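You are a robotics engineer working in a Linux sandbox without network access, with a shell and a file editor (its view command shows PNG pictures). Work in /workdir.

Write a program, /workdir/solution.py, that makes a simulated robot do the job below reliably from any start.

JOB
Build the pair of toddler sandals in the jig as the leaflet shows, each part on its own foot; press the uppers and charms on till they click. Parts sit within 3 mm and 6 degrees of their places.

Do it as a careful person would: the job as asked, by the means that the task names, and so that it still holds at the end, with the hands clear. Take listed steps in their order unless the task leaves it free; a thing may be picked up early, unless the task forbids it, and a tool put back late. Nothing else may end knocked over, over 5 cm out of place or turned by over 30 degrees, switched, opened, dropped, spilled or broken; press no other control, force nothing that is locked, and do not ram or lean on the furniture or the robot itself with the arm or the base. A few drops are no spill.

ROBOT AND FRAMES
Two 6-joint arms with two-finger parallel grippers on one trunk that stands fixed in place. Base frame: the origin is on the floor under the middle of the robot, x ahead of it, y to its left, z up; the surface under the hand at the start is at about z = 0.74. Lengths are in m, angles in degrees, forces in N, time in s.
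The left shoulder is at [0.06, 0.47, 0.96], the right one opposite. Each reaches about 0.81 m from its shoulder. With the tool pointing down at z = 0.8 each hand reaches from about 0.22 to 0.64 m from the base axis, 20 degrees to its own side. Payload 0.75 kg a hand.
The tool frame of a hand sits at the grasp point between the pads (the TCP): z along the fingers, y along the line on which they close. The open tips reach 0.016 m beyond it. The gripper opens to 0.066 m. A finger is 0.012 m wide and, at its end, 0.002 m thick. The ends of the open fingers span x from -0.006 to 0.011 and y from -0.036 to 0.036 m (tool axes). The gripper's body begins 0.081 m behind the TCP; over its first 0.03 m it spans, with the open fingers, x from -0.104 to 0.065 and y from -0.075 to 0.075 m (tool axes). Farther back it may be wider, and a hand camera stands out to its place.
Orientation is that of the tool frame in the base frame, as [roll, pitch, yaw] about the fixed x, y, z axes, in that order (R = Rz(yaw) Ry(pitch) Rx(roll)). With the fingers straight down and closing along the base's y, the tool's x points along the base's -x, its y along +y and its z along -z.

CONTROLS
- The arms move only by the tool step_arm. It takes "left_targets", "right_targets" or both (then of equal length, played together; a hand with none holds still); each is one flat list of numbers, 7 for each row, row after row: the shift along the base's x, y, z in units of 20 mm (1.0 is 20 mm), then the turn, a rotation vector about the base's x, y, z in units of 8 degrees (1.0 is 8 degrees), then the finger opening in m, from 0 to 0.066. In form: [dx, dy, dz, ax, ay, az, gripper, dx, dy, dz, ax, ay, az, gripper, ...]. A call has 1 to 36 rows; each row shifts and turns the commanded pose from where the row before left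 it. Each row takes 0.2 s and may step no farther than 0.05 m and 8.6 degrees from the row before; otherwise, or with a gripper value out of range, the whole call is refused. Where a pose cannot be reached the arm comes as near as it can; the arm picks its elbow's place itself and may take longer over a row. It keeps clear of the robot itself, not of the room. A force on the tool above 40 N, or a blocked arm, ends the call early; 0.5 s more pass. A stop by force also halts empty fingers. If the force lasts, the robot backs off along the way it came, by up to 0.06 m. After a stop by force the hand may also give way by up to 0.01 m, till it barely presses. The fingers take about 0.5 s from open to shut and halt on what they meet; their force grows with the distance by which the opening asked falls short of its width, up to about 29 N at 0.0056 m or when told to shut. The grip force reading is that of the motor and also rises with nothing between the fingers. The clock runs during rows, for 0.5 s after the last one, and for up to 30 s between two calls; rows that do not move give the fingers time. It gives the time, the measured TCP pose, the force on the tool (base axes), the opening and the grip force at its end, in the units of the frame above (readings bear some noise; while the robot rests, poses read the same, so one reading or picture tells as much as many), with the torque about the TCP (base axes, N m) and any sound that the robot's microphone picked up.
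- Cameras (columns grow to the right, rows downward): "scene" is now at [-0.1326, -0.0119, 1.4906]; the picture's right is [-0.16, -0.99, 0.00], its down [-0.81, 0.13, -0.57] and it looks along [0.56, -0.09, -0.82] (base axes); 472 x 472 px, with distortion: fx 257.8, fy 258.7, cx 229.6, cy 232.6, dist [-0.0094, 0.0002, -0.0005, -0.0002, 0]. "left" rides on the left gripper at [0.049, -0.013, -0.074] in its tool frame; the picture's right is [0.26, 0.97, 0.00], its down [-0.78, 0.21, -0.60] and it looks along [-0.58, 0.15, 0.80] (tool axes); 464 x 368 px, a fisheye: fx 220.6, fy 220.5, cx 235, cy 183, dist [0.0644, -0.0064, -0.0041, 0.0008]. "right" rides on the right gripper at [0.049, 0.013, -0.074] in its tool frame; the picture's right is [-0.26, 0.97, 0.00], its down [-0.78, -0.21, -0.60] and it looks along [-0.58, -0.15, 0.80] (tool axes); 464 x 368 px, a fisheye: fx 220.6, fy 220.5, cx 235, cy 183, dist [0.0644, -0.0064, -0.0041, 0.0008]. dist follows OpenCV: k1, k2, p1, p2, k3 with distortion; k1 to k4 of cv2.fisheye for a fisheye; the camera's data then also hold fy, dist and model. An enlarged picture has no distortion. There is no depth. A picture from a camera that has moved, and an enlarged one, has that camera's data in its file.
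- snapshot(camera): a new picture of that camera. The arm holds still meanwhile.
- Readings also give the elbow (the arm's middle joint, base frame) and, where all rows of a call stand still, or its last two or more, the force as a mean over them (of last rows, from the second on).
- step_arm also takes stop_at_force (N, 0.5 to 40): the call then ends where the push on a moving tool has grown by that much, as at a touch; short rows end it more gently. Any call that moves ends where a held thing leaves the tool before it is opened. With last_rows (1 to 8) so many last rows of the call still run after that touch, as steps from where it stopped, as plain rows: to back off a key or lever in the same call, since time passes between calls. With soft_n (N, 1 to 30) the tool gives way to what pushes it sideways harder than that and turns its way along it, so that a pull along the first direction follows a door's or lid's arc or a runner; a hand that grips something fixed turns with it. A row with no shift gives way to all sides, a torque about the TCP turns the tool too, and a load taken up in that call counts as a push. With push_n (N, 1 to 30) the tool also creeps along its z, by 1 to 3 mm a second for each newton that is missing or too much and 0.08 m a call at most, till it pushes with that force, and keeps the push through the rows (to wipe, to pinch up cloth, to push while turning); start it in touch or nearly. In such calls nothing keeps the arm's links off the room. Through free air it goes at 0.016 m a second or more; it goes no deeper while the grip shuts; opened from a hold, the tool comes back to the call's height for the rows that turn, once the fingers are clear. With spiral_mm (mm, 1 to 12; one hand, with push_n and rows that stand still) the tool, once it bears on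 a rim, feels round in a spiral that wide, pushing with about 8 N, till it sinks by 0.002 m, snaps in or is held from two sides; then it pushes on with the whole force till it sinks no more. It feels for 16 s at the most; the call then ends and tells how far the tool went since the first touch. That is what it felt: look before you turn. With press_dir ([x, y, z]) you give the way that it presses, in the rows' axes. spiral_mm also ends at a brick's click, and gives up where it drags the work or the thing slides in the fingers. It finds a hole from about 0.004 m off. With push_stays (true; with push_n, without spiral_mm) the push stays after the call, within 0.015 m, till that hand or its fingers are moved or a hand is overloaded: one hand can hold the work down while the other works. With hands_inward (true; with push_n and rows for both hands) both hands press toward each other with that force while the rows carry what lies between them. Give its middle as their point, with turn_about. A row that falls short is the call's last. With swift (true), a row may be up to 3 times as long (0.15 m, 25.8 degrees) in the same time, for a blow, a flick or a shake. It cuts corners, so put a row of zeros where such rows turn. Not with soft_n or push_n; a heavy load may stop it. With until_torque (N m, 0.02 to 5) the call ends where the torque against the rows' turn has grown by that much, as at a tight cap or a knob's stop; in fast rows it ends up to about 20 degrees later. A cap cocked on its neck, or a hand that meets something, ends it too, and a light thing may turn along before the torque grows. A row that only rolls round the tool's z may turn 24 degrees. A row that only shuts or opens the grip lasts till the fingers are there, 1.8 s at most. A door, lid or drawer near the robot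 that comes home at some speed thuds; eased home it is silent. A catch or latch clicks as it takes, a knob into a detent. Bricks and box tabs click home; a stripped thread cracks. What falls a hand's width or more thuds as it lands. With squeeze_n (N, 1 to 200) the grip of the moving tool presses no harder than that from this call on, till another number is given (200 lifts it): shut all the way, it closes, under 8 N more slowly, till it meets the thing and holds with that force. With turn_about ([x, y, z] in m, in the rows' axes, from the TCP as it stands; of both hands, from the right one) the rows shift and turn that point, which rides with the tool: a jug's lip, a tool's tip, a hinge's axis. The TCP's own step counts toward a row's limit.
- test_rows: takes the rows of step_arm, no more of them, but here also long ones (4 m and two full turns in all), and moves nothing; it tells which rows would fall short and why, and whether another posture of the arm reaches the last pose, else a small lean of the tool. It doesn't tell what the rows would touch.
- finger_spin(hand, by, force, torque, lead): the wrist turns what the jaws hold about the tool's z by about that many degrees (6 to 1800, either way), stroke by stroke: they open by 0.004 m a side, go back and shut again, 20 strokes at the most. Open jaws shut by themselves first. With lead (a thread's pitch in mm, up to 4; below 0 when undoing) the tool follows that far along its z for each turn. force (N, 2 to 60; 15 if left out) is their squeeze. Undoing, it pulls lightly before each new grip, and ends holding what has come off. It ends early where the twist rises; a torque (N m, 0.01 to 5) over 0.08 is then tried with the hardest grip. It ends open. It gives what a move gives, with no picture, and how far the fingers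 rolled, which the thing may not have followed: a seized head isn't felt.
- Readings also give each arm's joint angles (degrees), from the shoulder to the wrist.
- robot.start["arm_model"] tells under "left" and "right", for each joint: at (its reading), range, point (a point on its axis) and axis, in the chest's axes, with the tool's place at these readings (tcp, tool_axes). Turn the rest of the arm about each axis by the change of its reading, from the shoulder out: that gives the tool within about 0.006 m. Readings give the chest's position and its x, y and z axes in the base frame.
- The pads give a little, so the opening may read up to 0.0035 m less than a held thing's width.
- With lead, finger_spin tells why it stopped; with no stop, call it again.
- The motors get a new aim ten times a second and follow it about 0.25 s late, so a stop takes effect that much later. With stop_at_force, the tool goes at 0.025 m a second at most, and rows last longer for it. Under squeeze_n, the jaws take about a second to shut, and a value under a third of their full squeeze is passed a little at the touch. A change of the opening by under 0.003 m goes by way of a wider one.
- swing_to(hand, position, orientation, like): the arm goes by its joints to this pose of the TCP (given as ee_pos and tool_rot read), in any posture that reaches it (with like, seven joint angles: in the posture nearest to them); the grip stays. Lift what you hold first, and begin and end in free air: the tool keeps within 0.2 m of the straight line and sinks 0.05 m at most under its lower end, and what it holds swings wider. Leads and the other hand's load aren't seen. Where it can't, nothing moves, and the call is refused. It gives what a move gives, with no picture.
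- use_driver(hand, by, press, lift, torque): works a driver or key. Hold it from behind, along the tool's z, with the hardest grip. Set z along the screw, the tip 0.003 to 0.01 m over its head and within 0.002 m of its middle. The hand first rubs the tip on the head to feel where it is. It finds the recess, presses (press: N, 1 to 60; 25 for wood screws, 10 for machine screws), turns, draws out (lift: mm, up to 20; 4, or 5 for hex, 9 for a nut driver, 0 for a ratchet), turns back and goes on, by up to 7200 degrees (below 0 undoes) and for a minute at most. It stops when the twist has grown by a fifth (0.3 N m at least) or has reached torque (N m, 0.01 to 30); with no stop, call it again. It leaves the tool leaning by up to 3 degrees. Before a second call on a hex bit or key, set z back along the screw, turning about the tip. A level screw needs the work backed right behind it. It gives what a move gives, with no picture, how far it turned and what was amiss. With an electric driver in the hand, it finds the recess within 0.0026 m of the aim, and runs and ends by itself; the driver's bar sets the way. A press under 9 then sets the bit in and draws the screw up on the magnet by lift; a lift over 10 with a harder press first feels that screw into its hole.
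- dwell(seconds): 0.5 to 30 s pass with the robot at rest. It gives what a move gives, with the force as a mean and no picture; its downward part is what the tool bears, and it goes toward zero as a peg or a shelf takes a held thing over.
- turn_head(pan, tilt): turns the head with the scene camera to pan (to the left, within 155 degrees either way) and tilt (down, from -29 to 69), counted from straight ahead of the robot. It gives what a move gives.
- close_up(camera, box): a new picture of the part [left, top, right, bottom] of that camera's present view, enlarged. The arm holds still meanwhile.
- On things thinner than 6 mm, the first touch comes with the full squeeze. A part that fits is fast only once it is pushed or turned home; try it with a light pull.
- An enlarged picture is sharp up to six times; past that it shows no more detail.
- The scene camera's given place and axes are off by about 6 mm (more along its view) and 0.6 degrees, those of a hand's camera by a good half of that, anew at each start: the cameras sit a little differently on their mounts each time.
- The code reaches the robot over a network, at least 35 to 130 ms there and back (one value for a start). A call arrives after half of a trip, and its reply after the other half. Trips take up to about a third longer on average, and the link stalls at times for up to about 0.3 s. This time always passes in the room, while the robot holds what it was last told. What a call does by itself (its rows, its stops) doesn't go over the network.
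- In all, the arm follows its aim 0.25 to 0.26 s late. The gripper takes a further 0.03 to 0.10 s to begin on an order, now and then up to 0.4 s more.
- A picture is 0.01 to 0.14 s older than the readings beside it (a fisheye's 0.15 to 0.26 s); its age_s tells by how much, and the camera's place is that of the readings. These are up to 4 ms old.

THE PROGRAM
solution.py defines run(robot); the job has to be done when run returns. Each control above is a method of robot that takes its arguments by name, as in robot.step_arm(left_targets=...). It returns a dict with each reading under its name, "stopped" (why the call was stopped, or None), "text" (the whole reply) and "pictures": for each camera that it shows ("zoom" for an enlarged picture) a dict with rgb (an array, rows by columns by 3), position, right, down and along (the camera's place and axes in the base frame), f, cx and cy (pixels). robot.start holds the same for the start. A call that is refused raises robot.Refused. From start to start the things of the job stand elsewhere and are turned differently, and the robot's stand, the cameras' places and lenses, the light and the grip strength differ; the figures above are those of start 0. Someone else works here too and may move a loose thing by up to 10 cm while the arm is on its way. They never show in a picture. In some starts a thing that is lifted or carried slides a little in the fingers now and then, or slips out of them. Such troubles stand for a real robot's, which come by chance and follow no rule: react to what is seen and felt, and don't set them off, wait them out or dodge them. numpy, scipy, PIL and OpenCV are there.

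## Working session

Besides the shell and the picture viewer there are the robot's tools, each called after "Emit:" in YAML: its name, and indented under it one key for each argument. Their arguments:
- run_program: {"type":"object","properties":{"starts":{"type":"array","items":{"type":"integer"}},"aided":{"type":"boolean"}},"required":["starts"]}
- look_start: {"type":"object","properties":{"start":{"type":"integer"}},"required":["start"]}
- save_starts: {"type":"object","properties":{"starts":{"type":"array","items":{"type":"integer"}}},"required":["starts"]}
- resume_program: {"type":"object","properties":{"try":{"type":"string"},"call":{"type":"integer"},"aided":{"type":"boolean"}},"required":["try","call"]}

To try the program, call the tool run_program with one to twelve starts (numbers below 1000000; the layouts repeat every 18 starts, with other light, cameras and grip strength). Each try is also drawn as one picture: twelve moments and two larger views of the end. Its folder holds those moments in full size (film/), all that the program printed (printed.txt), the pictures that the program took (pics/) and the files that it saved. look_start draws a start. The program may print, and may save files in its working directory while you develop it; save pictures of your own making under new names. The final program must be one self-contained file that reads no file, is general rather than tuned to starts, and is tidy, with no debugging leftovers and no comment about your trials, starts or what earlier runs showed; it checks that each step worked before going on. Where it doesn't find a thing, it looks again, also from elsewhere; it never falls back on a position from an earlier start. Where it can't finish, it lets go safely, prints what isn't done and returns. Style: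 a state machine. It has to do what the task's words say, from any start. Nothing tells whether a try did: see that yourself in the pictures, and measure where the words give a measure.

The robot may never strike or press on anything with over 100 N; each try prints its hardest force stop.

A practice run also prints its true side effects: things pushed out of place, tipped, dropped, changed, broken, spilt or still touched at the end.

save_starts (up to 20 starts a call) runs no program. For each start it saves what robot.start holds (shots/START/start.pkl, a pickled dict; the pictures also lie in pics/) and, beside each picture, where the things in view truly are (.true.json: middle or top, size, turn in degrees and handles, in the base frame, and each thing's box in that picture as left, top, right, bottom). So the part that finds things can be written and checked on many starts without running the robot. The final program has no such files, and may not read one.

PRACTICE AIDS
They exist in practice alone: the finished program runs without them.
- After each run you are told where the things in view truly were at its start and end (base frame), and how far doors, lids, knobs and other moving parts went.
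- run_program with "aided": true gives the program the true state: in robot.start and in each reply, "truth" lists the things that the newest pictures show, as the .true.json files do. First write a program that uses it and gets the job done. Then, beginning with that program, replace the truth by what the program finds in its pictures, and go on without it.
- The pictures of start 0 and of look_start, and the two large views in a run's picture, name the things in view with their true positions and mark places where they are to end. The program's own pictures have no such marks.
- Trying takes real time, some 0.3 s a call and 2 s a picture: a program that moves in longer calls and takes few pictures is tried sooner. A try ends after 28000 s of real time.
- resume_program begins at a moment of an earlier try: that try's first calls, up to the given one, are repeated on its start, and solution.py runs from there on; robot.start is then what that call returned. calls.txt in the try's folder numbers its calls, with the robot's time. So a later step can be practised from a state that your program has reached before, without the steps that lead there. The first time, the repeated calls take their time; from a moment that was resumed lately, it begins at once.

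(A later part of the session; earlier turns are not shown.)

```bash
cd /workdir; for r in 18 21; do echo == $r; grep  "TEST\|DROPPED\|RESULT\|CHOOSE\|REPLAN\|gripped\|set down\|STOP\|TEXT\|scouted\|INSPECT\|stopped\|face_down\|cannot\|Error" runs/027_start$r/log.txt | sed 's/np.float64//g; s/array//g; s/np\.//g; s/ [0-9]*r\]/]/' | cut -c1-150 | awk '/scouted/{c++; if(c>2)next} !/scouted/{c=0} {print}' | head -95; done
```

```text
== 18
[53 61s] TEST slide right outsole 45
[53 61s] CHOOSE right outsole [('right', 22, 0.7, [0.37, -0.56], 48), ('right', 22, 0.7, [0.46, -0.17], 48)]
[59 74s] gripped 0.0491 0.0482 24.6
[65 91s] REPLAN [('right', -23, 0.0, [0.37, -0.57], 49), ('right', -23, 0.4, [0.46, -0.17], 49)]
[82 121s] INSPECT right outsole placed [ 0.04 -0.13  0.52  0.32 -0.93 -0.02] 0.95 False 0
[82 121s] RESULT right outsole placed true-est [-3.85  1.3  -0.18] yaw 0.0 tilt 0
[82 121s] TEST left heel cup 70 0.03 None
[82 121s] CHOOSE left heel cup [('right', 22, 0.4, [0.29, -0.29], 49), ('right', 22, 0.4, [0.41, -0.05], 49)]
[89 138s] gripped 0.0487 0.0492 24.5
[95 152s] DROPPED left heel cup ([0.344, -0.309, 0.755], 152)
[110 166s] scouted [ 0.34 -0.29  0.76] ((0.65), (0.6), True_, 153, ([ 0.35, -0.31,  0.76])) true-est [-3.58  0.76 -6.79] yaw 38.3 tilt 152
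[113 172s] scouted [ 0.34 -0.29  0.76] ((0.71), (0.67), True_, 152, ([ 0.35, -0.31,  0.76])) true-est [-3.45  0.8  -6.45] yaw 40.0 tilt 152
[113 172s] CHOOSE left heel cup ['righting', 'right', 152, 70, ([ 0.36, -0.52]), 0.0492]
[122 195s] gripped 0.0498 0.0492 24.5
[127 208s] set down [-0.1  -0.16 -0.22] [ 0.5 -0.2 -1.7]
[131 212s] INSPECT left heel cup loose [0. 0. 0. 0. 0. 0.] 0.03 False 0
[145 225s] scouted [ 0.36 -0.58  0.76] ((0.51), (0.44), True_, 153, ([ 0.35, -0.56,  0.76])) true-est [-4.79  2.69 -3.18] yaw -3.8 tilt 153
[148 229s] scouted [ 0.34 -0.55  0.76] ((0.38), (0.31), True_, 158, ([ 0.35, -0.56,  0.75])) true-est [-4.27  1.05  0.13] yaw 8.0 tilt 153
[291 504s] TEST TIMEOUT
[291 504s] RESULT left heel cup None False
[291 504s] TEST left star 70 0.08 None
[291 504s] CHOOSE left heel cup [('right', 22, 0.4, [0.41, -0.05], 49), ('right', 22, 0.4, [0.41, -0.05], 49)]
[294 513s] CHOOSE left star [('left', 36, 0.5, [0.27, 0.15], 21), ('left', 36, 0.6, [0.47, -0.05], 21)]
[304 532s] gripped 0.0199 0.0207 24.6
[310 546s] DROPPED left star ([0.525, 0.405, 0.744], 0)
[316 551s] CHOOSE left star [('left', 36, 0.5, [0.53, 0.41], 21), ('left', 36, 0.6, [0.47, -0.05], 21)]
      face_down 1.0038244
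[325 566s] gripped 0.0197 0.0207 25.0
[326 568s] RESULT left star carry true-est [-4.28 -1.13  0.  ] yaw -0.3 tilt 0
[333 577s] set down [-1.06 -0.47  0.16] [-1.2  0.1 -0.1]
[337 581s] INSPECT left star loose [-0.46 -0.77  0.   -0.    0.   -0.27] 0.93 False 1
[337 581s] TEST left strap 60 0.04 None
[337 581s] CHOOSE left strap [('left', 36, 0.7, [0.37, 0.41], 58), ('left', 36, 2.3, [0.47, -0.05], 58)]
[344 594s] gripped 0.059 0.0581 24.9
[350 608s] DROPPED left strap ([0.362, 0.255, 0.755], 101)
[365 620s] scouted [ 0.34 -0.57  0.76] ((0.32), (0.27), True_, 79, ([ 0.35, -0.56,  0.76])) true-est [ 13.53 815.8   -4.45] yaw 159.1 tilt 101
[366 620s] scouted [ 0.61 -0.49  0.76] ((0.41), (0.34), False_, 0, ([ 0.6 , -0.48,  0.76])) true-est [-237.12  732.68   -7.5 ] yaw 28.3 tilt 101
[374 638s] CHOOSE left strap ['righting', 'left', 101, 41, ([0.37, 0.19]), 0.0585]
[381 657s] gripped 0.0592 0.0585 25.1
[386 669s] set down [-1.56 -0.03  0.37] [-1.9  1.   0.3]
[390 672s] INSPECT left strap loose [-10.55   0.92 -18.89 -16.76  37.56   1.92] 0.87 False 1
[390 672s] CHOOSE left strap [('left', 22, 0.7, [0.38, 0.2], 58), ('left', 22, 0.7, [0.26, 0.05], 58), ('right', 22, 0.7, [0.26, 0.05], 58), ('right',
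[396 687s] gripped 0.0592 0.0581 25.2
[397 690s] RESULT left strap carry true-est [-4.05  0.29 -0.5 ] yaw 0.2 tilt 0
[402 699s] set down [0.12 0.5  0.64] [-0.9  0.  -0.4]
[406 702s] INSPECT left strap loose [ 0.34  0.62  0.   -0.    0.   -0.03] 0.85 False 1
[406 702s] TEST right flower 65 0.06 None
[406 702s] CHOOSE right flower [('left', 22, 2.6, [0.43, 0.01], 22), ('left', 22, 1.9, [0.26, -0.09], 22), ('right', 22, 0.4, [0.26, -0.09], 20), ('ri
[418 725s] gripped 0.0204 0.0219 24.9
[424 741s] DROPPED right flower None
[430 745s] CHOOSE right flower [('left', 22, 0.4, [0.55, 0.34], 20), ('left', 22, 0.4, [0.25, -0.05], 20), ('right', 22, 0.4, [0.25, -0.05], 20), ('ri
[433 751s] CHOOSE right flower ['righting', 'left', 84, 0, ([0.35, 0.36]), 0.0216]
[436 759s] CHOOSE right flower ['righting', 'left', 95, 11, ([0.36, 0.36]), 0.0219]
[445 774s] gripped 0.0202 0.0219 25.5
[451 786s] set down [-0.68  0.07  1.11] [-1.   0.2  0.3]
      face_down 0.36612603
[455 789s] INSPECT right flower loose [  -0.79    0.57    3.13   85.36 -145.83    1.61] 0.76 False 1
[455 789s] CHOOSE right flower ['righting', 'left', 180, 96, ([0.36, 0.36]), 0.0199]
[463 802s] gripped 0.0189 0.0199 24.9
[469 815s] set down [ 0.54 -0.5   0.39] [-0.2 -0.2 -0.7]
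[473 818s] INSPECT right flower loose [ -2.65  -6.73   7.87 170.23 -41.73 -19.12] 0.74 False 1
[473 818s] CHOOSE right flower ['righting', 'left', 97, 13, ([0.36, 0.36]), 0.0216]
[482 834s] gripped 0.0195 0.0216 25.4
[486 841s] REPLAN ['righting', 'left', 90, 13, ([0.31, 0.15]), 0.0195]
[492 853s] set down [-0.11 -1.35  2.78] [-0.9  0.   7.2]
      face_down 0.3882165
[496 857s] INSPECT right flower loose [   2.2    -6.41    4.95   -3.3  -167.07   -2.67] 0.72 False 1
[496 857s] CHOOSE right flower ['righting', 'left', 180, 96, ([0.36, 0.36]), 0.0199]
[504 870s] gripped 0.0189 0.0199 24.8
[510 884s] set down [-0.3  -0.52  0.74] [ 0.  -0.7 -0.7]
[514 888s] INSPECT right flower loose [   3.14    6.76    0.09    6.52   -3.35 -149.93] 0.85 False 1
[514 888s] CHOOSE right flower ['righting', 'left', 91, 13, ([0.36, 0.36]), 0.0219]
[523 903s] gripped 0.0197 0.0219 24.9
[529 916s] set down [-1.32  0.06  0.68] [-1.7 -0.2 -0.1]
      face_down 1.0218867
[533 919s] INSPECT right flower loose [   0.81   -2.79   -5.79   -4.61   14.08 -107.76] 0.69 False 1
[533 919s] CHOOSE right flower [('left', 22, 0.4, [0.36, 0.36], 20), ('left', 22, 0.4, [0.25, 0.03], 20), ('right', 22, 0.4, [0.25, 0.03], 20), ('righ
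[541 934s] gripped 0.0187 0.0199 25.3
[542 936s] RESULT right flower carry 
[549 945s] set down [-0.23 -0.44  0.92] [-1.2  0.1 -0.7]
[553 949s] INSPECT right flower loose [-1.21  1.1  -0.    0.   -0.   -0.08] 0.83 False 1
[553 949s] TEST right toe cap 70 0.03 None
[553 949s] CHOOSE right toe cap [('left', 22, 1.7, [0.28, 0.22], 61), ('left', 22, 1.7, [0.27, 0.05], 61), ('right', 0, 2.6, [0.27, 0.05], 61), ('righ
[560 965s] gripped 0.0603 0.0611 25.8
[566 980s] DROPPED right toe cap ([0.333, 0.383, 0.749], 137)
[587 1001s] scouted [ 0.36 -0.58  0.76] ((0.16), (0.15), True_, 93, ([ 0.34, -0.57,  0.76])) true-est [ -7.93 950.67 -10.98] yaw -76.3 tilt 137
[591 1010s] scouted [0.33 0.38 0.76] ((0.65), (0.45), True_, 137, ([0.34, 0.38, 0.75])) true-est [-4.38  0.47  1.22] yaw -23.5 tilt 137
[617 1042s] CHOOSE right toe cap ['righting', 'left', 137, 53, ([0.54, 0.34]), 0.0611]
[624 1059s] gripped 0.0605 0.0611 25.5
[629 1072s] set down [-0.32  0.56  0.83] [-2.2  1.5  0.2]
[633 1075s] INSPECT right toe cap loose [0. 0. 0. 0. 0. 0.] 0.0 False 1
[642 1082s] CHOOSE right toe cap [('left', 30, 1.7, [0.54, 0.34], 61), ('left', 30, 1.7, [0.35, 0.1], 61), ('right', 30, 1.7, [0.35, 0.1], 61), ('righ
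[649 1101s] gripped 0.0607 0.0611 24.8
[650 1104s] RESULT right toe cap carry true-est [-3.36 -0.84 -0.49] yaw 0.3 tilt 0
[655 1113s] set down [-0.04 -0.57  0.51] [-0.2 -0.7  1.1]
== 21
[53 61s] TEST slide right outsole 45
[53 61s] CHOOSE right outsole [('right', 22, 0.8, [0.61, -0.46], 48), ('right', 22, 0.7, [0.51, -0.11], 48)]
[60 74s] gripped 0.0485 0.0482 32.9
[62 80s] cannot slide
[79 111s] INSPECT right outsole placed [ 0.65 -1.14 -0.93  0.25 -0.3  -0.37] 0.98 False 0
[79 111s] RESULT right outsole placed true-est [-2.29 -4.78 -0.18] yaw 0.3 tilt 0
[79 111s] TEST left heel cup 70 0.03 None
[79 111s] CHOOSE left heel cup [('right', 30, 0.4, [0.39, -0.27], 49), ('right', 30, 0.4, [0.46, 0.0], 49)]
[86 127s] gripped 0.0488 0.0492 32.8
[92 142s] DROPPED left heel cup ([0.282, -0.22, 0.752], 153)
[106 155s] scouted [ 0.27 -0.22  0.76] ((0.71), (0.61), True_, 153, ([ 0.28, -0.22,  0.75])) true-est [-1.45 -3.51 -2.32] yaw 0.4 tilt 153
[106 155s] CHOOSE left heel cup ['righting', 'right', 153, 96, ([ 0.54, -0.56]), 0.0492]
[114 172s] gripped 0.0492 0.0492 33.3
[119 185s] set down [0.27 0.92 2.09] [-2.4  0.4  1.9]
[123 189s] INSPECT left heel cup loose [ -7.02   9.48   3.84   3.55   1.3  -17.43] 0.66 False 0
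[123 189s] CHOOSE left heel cup ['righting', 'right', 93, 9, ([ 0.55, -0.45]), 0.0492]
[130 205s] gripped 0.0492 0.0492 33.1
[135 218s] set down [ 1.18 -0.59  1.94] [-0.9 -0.1  0.4]
[139 221s] INSPECT left heel cup loose [ 1.72  6.95 -2.46  8.89  0.21 -2.68] 0.77 False 0
[139 221s] CHOOSE left heel cup [('right', 30, 0.4, [0.56, -0.45], 49), ('right', 30, 0.4, [0.46, 0.0], 49)]
[146 238s] gripped 0.0488 0.0492 32.9
[147 240s] RESULT left heel cup carry true-est [-2.74 -4.67 -0.3 ] yaw -0.0 tilt 0
[152 249s] set down [-0.13  0.74  0.93] [0.6 0.2 0.8]
[156 252s] INSPECT left heel cup loose [ 0.14 -0.46  0.    0.   -0.    1.05] 0.71 False 0
[156 252s] TEST left star 70 0.08 None
[156 252s] CHOOSE left star [('right', 30, 0.5, [0.29, -0.04], 21), ('right', 30, 0.4, [0.52, 0.0], 21)]
[165 268s] gripped 0.0196 0.0207 33.3
[171 283s] DROPPED left star ([0.395, -0.211, 0.749], 90)
[180 293s] scouted [ 0.4  -0.21  0.74] ((1.22), (1.0), True_, 90, ([ 0.4 , -0.21,  0.75])) true-est [-2.44 -3.54 -0.78] yaw -1.1 tilt 90
[180 293s] CHOOSE left star ['righting', 'right', 90, 6, ([ 0.36, -0.24]), 0.0207]
[191 314s] gripped 0.02 0.0207 33.0
[195 321s] REPLAN ['righting', 'right', 90, 6, ([ 0.36, -0.34]), 0.02]
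[200 332s] set down [ 1.21  0.53 -0.18] [ 1.5  0.1 -0.8]
      face_down 0.36181635
[204 336s] INSPECT left star loose [  -1.61    9.08    1.79 -164.34  -57.03    0.27] 0.93 False 0
[204 336s] CHOOSE left star ['righting', 'right', 180, 96, ([ 0.35, -0.24]), 0.0207]
[212 350s] gripped 0.0196 0.0207 32.9
[218 363s] set down [ 0.22 -1.01  1.85] [-1.4 -1.9  1.3]
[222 367s] INSPECT left star loose [  1.02  -3.13   0.42  -8.05  -3.75 162.09] 0.99 False 0
[222 367s] CHOOSE left star ['righting', 'right', 90, 6, ([ 0.36, -0.34]), 0.0207]
[231 384s] gripped 0.02 0.0207 33.0
[237 397s] set down [ 0.03 -2.08  1.82] [-0.8 -1.1  0.1]
      face_down 1.001871
[241 400s] INSPECT left star loose [ -4.51   0.66  -4.47  -3.83   5.21 -72.48] 0.96 False 0
[241 400s] CHOOSE left star [('right', 30, 0.4, [0.36, -0.35], 21), ('right', 30, 0.5, [0.52, 0.0], 21)]
[249 414s] gripped 0.02 0.0207 33.2
[250 416s] RESULT left star carry true-est [-2.25 -5.92 -0.  ] yaw -0.4 tilt 0
[257 426s] set down [-0.5  -2.12  0.2 ] [-0.7 -1.   2.3]
[261 429s] INSPECT left star loose [-1.79 -2.1   0.   -0.   -0.    0.07] 0.99 False 0
[261 429s] TEST left strap 60 0.04 None
[261 429s] CHOOSE left strap [('left', 36, 0.7, [0.33, 0.46], 58), ('left', 36, 0.7, [0.52, 0.0], 58)]
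[269 448s] gripped 0.0592 0.0581 33.0
[275 461s] DROPPED left strap ([0.34, 0.321, 0.752], 90)
[287 473s] scouted [0.34 0.35 0.76] ((1.02), (0.87), True_, 89, ([0.34, 0.32, 0.75])) true-est [-2.39 -3.97 -0.23] yaw -0.8 tilt 90
[287 473s] CHOOSE left strap ['righting', 'left', 89, 22, ([0.35, 0.35]), 0.0563]
[294 490s] gripped 0.0 0.0563 24.2
[309 504s] scouted [0.29 0.33 0.76] ((0.96), (0.81), True_, 91, ([0.27, 0.34, 0.75])) true-est [-1.08 -4.92 -0.2 ] yaw -0.1 tilt 90
[309 504s] CHOOSE left strap ['righting', 'left', 91, 42, ([0.47, 0.37]), 0.0587]
[315 520s] gripped 0.0107 0.0587 33.0
[330 536s] scouted [0.32 0.33 0.76] ((0.96), (0.81), True_, 91, ([0.3 , 0.33, 0.75])) true-est [-1.84 -4.41 -0.2 ] yaw -0.5 tilt 90
[330 536s] CHOOSE left strap ['righting', 'left', 91, 34, ([0.45, 0.37]), 0.0598]
[338 556s] gripped 0.0607 0.0598 33.1
[343 568s] set down [-0.76 -0.03  0.03] [-2.   0.5 -0.3]
[347 572s] INSPECT left strap loose [  5.92   0.83  -1.67  71.73 -37.35   9.96] 0.77 False 0
[347 572s] CHOOSE left strap ['righting', 'left', 90, 42, ([0.46, 0.35]), 0.0588]
[354 589s] gripped 0.0 0.0588 25.0
[367 602s] scouted [0.5  0.43 0.76] ((1.04), (0.9), True_, 89, ([0.49, 0.4 , 0.75])) true-est [-2.52 -4.6  -0.38] yaw -0.5 tilt 90
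[367 602s] CHOOSE left strap ['righting', 'left', 89, 33, ([0.47, 0.36]), 0.0597]
[375 619s] gripped 0.0603 0.0597 32.9
[380 632s] set down [ 0.32 -0.27  0.88] [-1.1  0.8  0.3]
[384 636s] INSPECT left strap loose [  9.1    5.13   0.53  83.98 -42.48  10.82] 0.59 False 0
[384 636s] CHOOSE left strap ['righting', 'left', 88, 39, ([0.45, 0.36]), 0.059]
[390 650s] gripped 0.0592 0.059 32.6
[395 662s] set down [-0.11  0.65  0.49] [-0.5  0.5  0.5]
[399 665s] INSPECT left strap loose [0. 0. 0. 0. 0. 0.] 0.03 False 0
[405 672s] CHOOSE left strap [('left', 36, 0.7, [0.44, 0.36], 58), ('left', 36, 0.7, [0.52, 0.0], 58)]
[413 690s] gripped 0.0588 0.0581 33.3
[414 693s] RESULT left strap carry true-est [-1.1  -5.45 -0.5 ] yaw 0.2 tilt 0
[419 701s] set down [-1.36 -0.71  1.07] [-1.1  0.1  0.3]
[423 705s] INSPECT left strap loose [ 1.13  1.04  0.   -0.    0.    0.24] 0.85 False 0
[423 705s] TEST right flower 65 0.06 None
[423 705s] CHOOSE right flower [('left', 22, 2.6, [0.56, 0.28], 22), ('left', 22, 1.9, [0.28, -0.08], 22), ('right', 30, 0.4, [0.28, -0.08], 20), ('ri
[431 718s] gripped 0.0204 0.0219 32.9
   [435] TEXT heard: thud
   [436] TEXT heard: thud
[437 732s] DROPPED right flower None
[598 1085s] TEST TIMEOUT
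[598 1085s] RESULT right flower None False
[598 1085s] TEST right toe cap 70 0.03 None
[598 1085s] CHOOSE right flower [('right', 30, 0.4, [0.56, -0.11], 20), ('right', 30, 0.4, [0.59, -0.24], 20)]
[602 1093s] CHOOSE right toe cap [('left', 36, 1.8, [0.37, 0.23], 61), ('left', 36, 2.2, [0.29, 0.02], 61), ('right', 22, 1.7, [0.29, 0.02], 61), ('ri
[611 1116s] gripped 0.0607 0.0611 33.1
[617 1130s] DROPPED right toe cap ([0.323, 0.114, 0.761], 9)
[623 1135s] CHOOSE right toe cap [('right', 36, 6.9, [0.33, 0.11], 61), ('right', 36, 4.2, [0.56, -0.11], 61)]
[634 1160s] gripped 0.0599 0.0611 32.5
```

```bash
cd /workdir && for r in 24 34; do echo == $r; grep  "TEST\|DROPPED\|RESULT\|CHOOSE\|REPLAN\|gripped\|STOP\|TEXT\|scouted\|stopped\|cannot\|Error" runs/027_start$r/log.txt | sed 's/np.float64//g; s/array//g; s/np\.//g; s/ [0-9]*r\]/]/' | cut -c1-130 | awk '/scouted/{c++; if(c>1)next} !/scouted/{c=0} {print}' | grep -v "CHOOSE.*\[('" | head -62; done
```

```text
== 24
[51 60s] TEST slide right outsole 45
[61 80s] gripped 0.0477 0.0479 30.6
[63 85s] cannot slide
[79 118s] gripped 0.049 0.0482 30.2
[94 143s] RESULT right outsole placed true-est [-8.2  -2.7  -0.19] yaw 0.1 tilt 0
[94 143s] TEST left heel cup 70 0.03 None
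[101 160s] gripped 0.0488 0.0492 31.2
[107 174s] DROPPED left heel cup ([0.388, -0.211, 0.752], 153)
[124 188s] scouted [ 0.38 -0.19  0.76] ((0.63), (0.57), True_, 153, ([ 0.4 , -0.21,  0.76])) true-est [-8.92 -0.97 -3.63] yaw -1.7
[149 216s] CHOOSE left heel cup ['righting', 'right', 154, 70, ([ 0.45, -0.42]), 0.0492]
[157 235s] gripped 0.0496 0.0492 30.9
[176 263s] scouted [ 0.5  -0.47  0.76] ((0.61), (0.51), True_, 153, ([ 0.49, -0.46,  0.75])) true-est [-11.42  -1.25  -2.52] yaw -
[176 263s] CHOOSE left heel cup ['righting', 'right', 153, 69, ([ 0.47, -0.42]), 0.0492]
[185 283s] gripped 0.0492 0.0492 31.3
[208 314s] scouted [ 0.44 -0.48  0.76] ((0.57), (0.51), True_, 153, ([ 0.46, -0.46,  0.75])) true-est [-10.72  -1.12  -2.1 ] yaw 0
[208 314s] CHOOSE left heel cup ['righting', 'right', 153, 96, ([ 0.47, -0.42]), 0.0492]
[217 334s] gripped 0.0492 0.0492 30.4
[226 349s] CHOOSE left heel cup ['righting', 'right', 93, 10, ([ 0.46, -0.44]), 0.0492]
[236 371s] gripped 0.0492 0.0492 31.1
[251 400s] gripped 0.0486 0.0492 30.9
[252 402s] RESULT left heel cup carry true-est [-10.34  -1.84  -0.29] yaw -1.5 tilt 0
[261 414s] TEST left star 70 0.08 None
[271 435s] gripped 0.0198 0.0207 30.8
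[277 448s] DROPPED left star ([0.347, 0.136, 0.744], 0)
[292 470s] gripped 0.0198 0.0207 31.2
[293 473s] RESULT left star carry true-est [-5.   -2.04  0.  ] yaw -0.9 tilt 0
[304 486s] TEST left strap 60 0.04 None
[312 502s] gripped 0.0589 0.0581 30.7
   [316] TEXT heard: thud
   [317] TEXT heard: thud
[318 517s] DROPPED left strap ([-0.08, 0.642, 0.012], 90)
[362 599s] scouted [ 0.6  -0.38  0.76] ((0.59), (0.51), False_, 0, ([ 0.59, -0.39,  0.76])) true-est [-669.97 1030.39 -750.5 ] yaw
[362 599s] CHOOSE left strap None
[384 649s] scouted [ 0.59 -0.38  0.76] ((0.69), (0.6), False_, 0, ([ 0.59, -0.39,  0.76])) true-est [-669.49 1032.41 -750.5 ] yaw 
[384 649s] CHOOSE left strap None
[406 700s] scouted [ 0.6  -0.38  0.76] ((0.63), (0.55), False_, 0, ([ 0.59, -0.39,  0.76])) true-est [-669.55 1031.43 -750.5 ] yaw
[406 700s] CHOOSE left strap None
[428 750s] scouted [ 0.6  -0.38  0.76] ((0.61), (0.53), False_, 0, ([ 0.59, -0.39,  0.76])) true-est [-669.8  1030.65 -750.5 ] yaw
[428 750s] CHOOSE left strap None
[450 801s] scouted [ 0.6  -0.38  0.76] ((0.54), (0.47), False_, 0, ([ 0.59, -0.39,  0.76])) true-est [-667.54 1034.79 -750.5 ] yaw
[479 869s] TEST TIMEOUT
[479 869s] RESULT left strap None False
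[479 869s] TEST right flower 65 0.06 None
[505 912s] gripped 0.0188 0.0199 31.2
[511 926s] DROPPED right flower None
[520 938s] CHOOSE right flower ['righting', 'left', 180, 96, ([0.43, 0.23]), 0.0199]
[530 953s] gripped 0.0188 0.0199 31.1
[540 970s] CHOOSE right flower ['righting', 'left', 91, 7, ([0.38, 0.19]), 0.0219]
[557 1002s] gripped 0.0 0.0219 24.4
[570 1016s] scouted [0.43 0.23 0.74] ((1.0), (0.8), True_, 91, ([0.44, 0.23, 0.75])) 
[570 1016s] CHOOSE right flower ['righting', 'left', 91, 7, ([0.43, 0.15]), 0.0206]
[573 1022s] CHOOSE right flower ['righting', 'left', 95, 11, ([0.38, 0.19]), 0.0216]
[583 1039s] gripped 0.0199 0.0216 30.9
[593 1055s] CHOOSE right flower ['righting', 'left', 180, 96, ([0.38, 0.22]), 0.0199]
[602 1070s] gripped 0.0186 0.0199 31.1
[612 1087s] CHOOSE right flower ['righting', 'left', 90, 6, ([0.43, 0.15]), 0.0216]
[623 1106s] gripped 0.0196 0.0216 31.2
[627 1114s] REPLAN ['righting', 'left', 90, 7, ([0.43, 0.22]), 0.0196]
[636 1129s] CHOOSE right flower ['righting', 'left', 180, 96, ([0.43, 0.23]), 0.0199]
[646 1146s] gripped 0.0188 0.0199 30.7
[656 1162s] CHOOSE right flower ['righting', 'left', 91, 7, ([0.43, 0.22]), 0.0219]
[666 1181s] gripped 0.0186 0.0219 31.2
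== 34
[54 63s] TEST slide left outsole 45
[61 79s] gripped 0.048 0.0482 25.2
[63 84s] cannot slide
[70 99s] REPLAN [('right', 30, 0.0, [0.5, 0.02], 48), ('right', 30, 0.4, [0.47, -0.11], 48)]
[85 121s] RESULT left outsole placed true-est [-7.21  6.14 -0.2 ] yaw 0.4 tilt 0
[85 121s] TEST right toe cap 70 0.03 None
[92 141s] gripped 0.0608 0.0611 25.3
[98 155s] DROPPED right toe cap ([0.394, 0.22, 0.749], 137)
[112 169s] scouted [0.4  0.22 0.76] ((0.71), (0.5), True_, 138, ([0.4 , 0.22, 0.75])) true-est [-8.34  4.69  2.43] yaw -19.7 tilt 
[112 169s] CHOOSE right toe cap ['righting', 'left', 138, 54, ([0.35, 0.18]), 0.0611]
[120 188s] gripped 0.0604 0.0611 24.7
[139 230s] gripped 0.06 0.0611 24.9
[140 233s] RESULT right toe cap carry true-est [-8.53  4.23 -0.5 ] yaw 0.4 tilt 0
[149 245s] TEST right flower 65 0.06 None
[160 266s] gripped 0.0188 0.0199 25.3
[166 282s] DROPPED right flower None
[181 305s] gripped 0.0188 0.0199 25.3
[182 307s] RESULT right flower carry 
[193 321s] TEST left strap 60 0.04 None
[202 342s] gripped 0.0592 0.0581 25.4
[208 356s] DROPPED left strap ([0.25, 0.011, 0.752], 90)
[218 367s] scouted [0.28 0.02 0.76] ((0.92), (0.77), True_, 92, ([0.26, 0.01, 0.75])) true-est [-7.43  5.67 -0.1 ] yaw -0.1 tilt 9
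[218 367s] CHOOSE left strap None
[228 381s] scouted [0.28 0.02 0.76] ((0.94), (0.8), True_, 93, ([0.26, 0.01, 0.75])) true-est [-7.41  5.43 -0.76] yaw -0.4 tilt 90
[228 381s] CHOOSE left strap ['righting', 'left', 93, 43, ([0.42, 0.21]), 0.0585]
[239 404s] gripped 0.0544 0.0585 25.4
[253 419s] scouted [0.27 0.02 0.76] ((0.91), (0.77), True_, 90, ([0.25, 0.01, 0.75])) true-est [-7.62  4.64 -0.32] yaw 0.3 tilt 90
[253 419s] CHOOSE left strap None
[264 433s] scouted [0.27 0.03 0.76] ((0.9), (0.76), True_, 90, ([0.25, 0.01, 0.75])) true-est [-7.4   4.54 -0.19] yaw 0.2 tilt 90
[264 433s] CHOOSE left strap None
[275 446s] scouted [0.27 0.03 0.76] ((0.91), (0.76), True_, 90, ([0.25, 0.01, 0.75])) true-est [-7.24  4.67 -0.1 ] yaw 0.3 tilt 90
[275 446s] CHOOSE left strap None
[286 459s] scouted [0.27 0.02 0.76] ((0.91), (0.77), True_, 90, ([0.25, 0.01, 0.75])) true-est [-7.39  4.63 -0.  ] yaw 0.4 tilt 90
[286 459s] CHOOSE left strap None
[297 472s] scouted [0.27 0.03 0.76] ((0.91), (0.77), True_, 90, ([0.25, 0.01, 0.75])) true-est [-7.4   4.56 -0.02] yaw 0.1 tilt 90
[297 472s] CHOOSE left strap None
[308 485s] scouted [0.27 0.02 0.76] ((0.91), (0.77), True_, 90, ([0.25, 0.01, 0.75])) true-est [-7.16  4.42 -0.95] yaw 0.3 tilt 90
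[308 485s] CHOOSE left strap None
[319 498s] scouted [0.27 0.03 0.76] ((0.92), (0.78), True_, 90, ([0.25, 0.01, 0.75])) true-est [-7.09  4.51  0.01] yaw 0.4 tilt 90
[319 498s] CHOOSE left strap None
[330 511s] scouted [0.27 0.03 0.76] ((0.91), (0.77), True_, 91, ([0.25, 0.01, 0.75])) true-est [-7.2   4.47 -0.82] yaw 0.2 tilt 90
[330 511s] CHOOSE left strap None
[341 524s] scouted [0.27 0.03 0.76] ((0.89), (0.75), True_, 90, ([0.25, 0.01, 0.75])) true-est [-7.15  4.4  -0.49] yaw 0.3 tilt 90
[341 524s] CHOOSE left strap None
[352 538s] scouted [0.27 0.03 0.76] ((0.91), (0.77), True_, 90, ([0.25, 0.01, 0.75])) true-est [-7.17  4.5  -0.6 ] yaw 0.2 tilt 90
[352 538s] CHOOSE left strap None
[363 551s] scouted [0.27 0.03 0.76] ((0.91), (0.78), True_, 90, ([0.25, 0.01, 0.75])) true-est [-7.11  4.54 -0.67] yaw 0.3 tilt 90
[363 551s] CHOOSE left strap None
[374 564s] scouted [0.27 0.03 0.76] ((0.92), (0.79), True_, 91, ([0.25, 0.01, 0.75])) true-est [-7.1   4.36 -1.18] yaw 0.2 tilt 90
[374 564s] CHOOSE left strap None
[385 577s] scouted [0.27 0.03 0.76] ((0.88), (0.75), True_, 90, ([0.25, 0.01, 0.75])) true-est [-7.05  4.42 -0.52] yaw 0.3 tilt 90
[385 577s] CHOOSE left strap None
[396 590s] scouted [0.27 0.03 0.76] ((0.9), (0.76), True_, 90, ([0.25, 0.01, 0.75])) true-est [-6.89  4.58 -0.86] yaw 0.3 tilt 90
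[396 590s] CHOOSE left strap None
[407 603s] scouted [0.27 0.03 0.76] ((0.87), (0.74), True_, 90, ([0.25, 0.01, 0.75])) true-est [-6.84  4.32 -0.75] yaw 0.2 tilt 90
[407 603s] CHOOSE left strap None
[418 615s] scouted [0.27 0.02 0.76] ((0.91), (0.77), True_, 90, ([0.25, 0.01, 0.75])) true-est [-7.    4.49 -0.81] yaw 0.4 tilt 90
[418 615s] CHOOSE left strap None
[429 628s] scouted [0.27 0.03 0.76] ((0.91), (0.77), True, 90, ([0.25, 0.01, 0.75])) true-est [-6.9   4.51 -0.7 ] yaw 0.4 tilt 90
[429 628s] CHOOSE left strap None
[440 641s] scouted [0.27 0.02 0.76] ((0.88), (0.75), True_, 91, ([0.25, 0.01, 0.75])) true-est [-6.86  4.26 -1.73] yaw 0.2 tilt 90
[440 641s] CHOOSE left strap None
```

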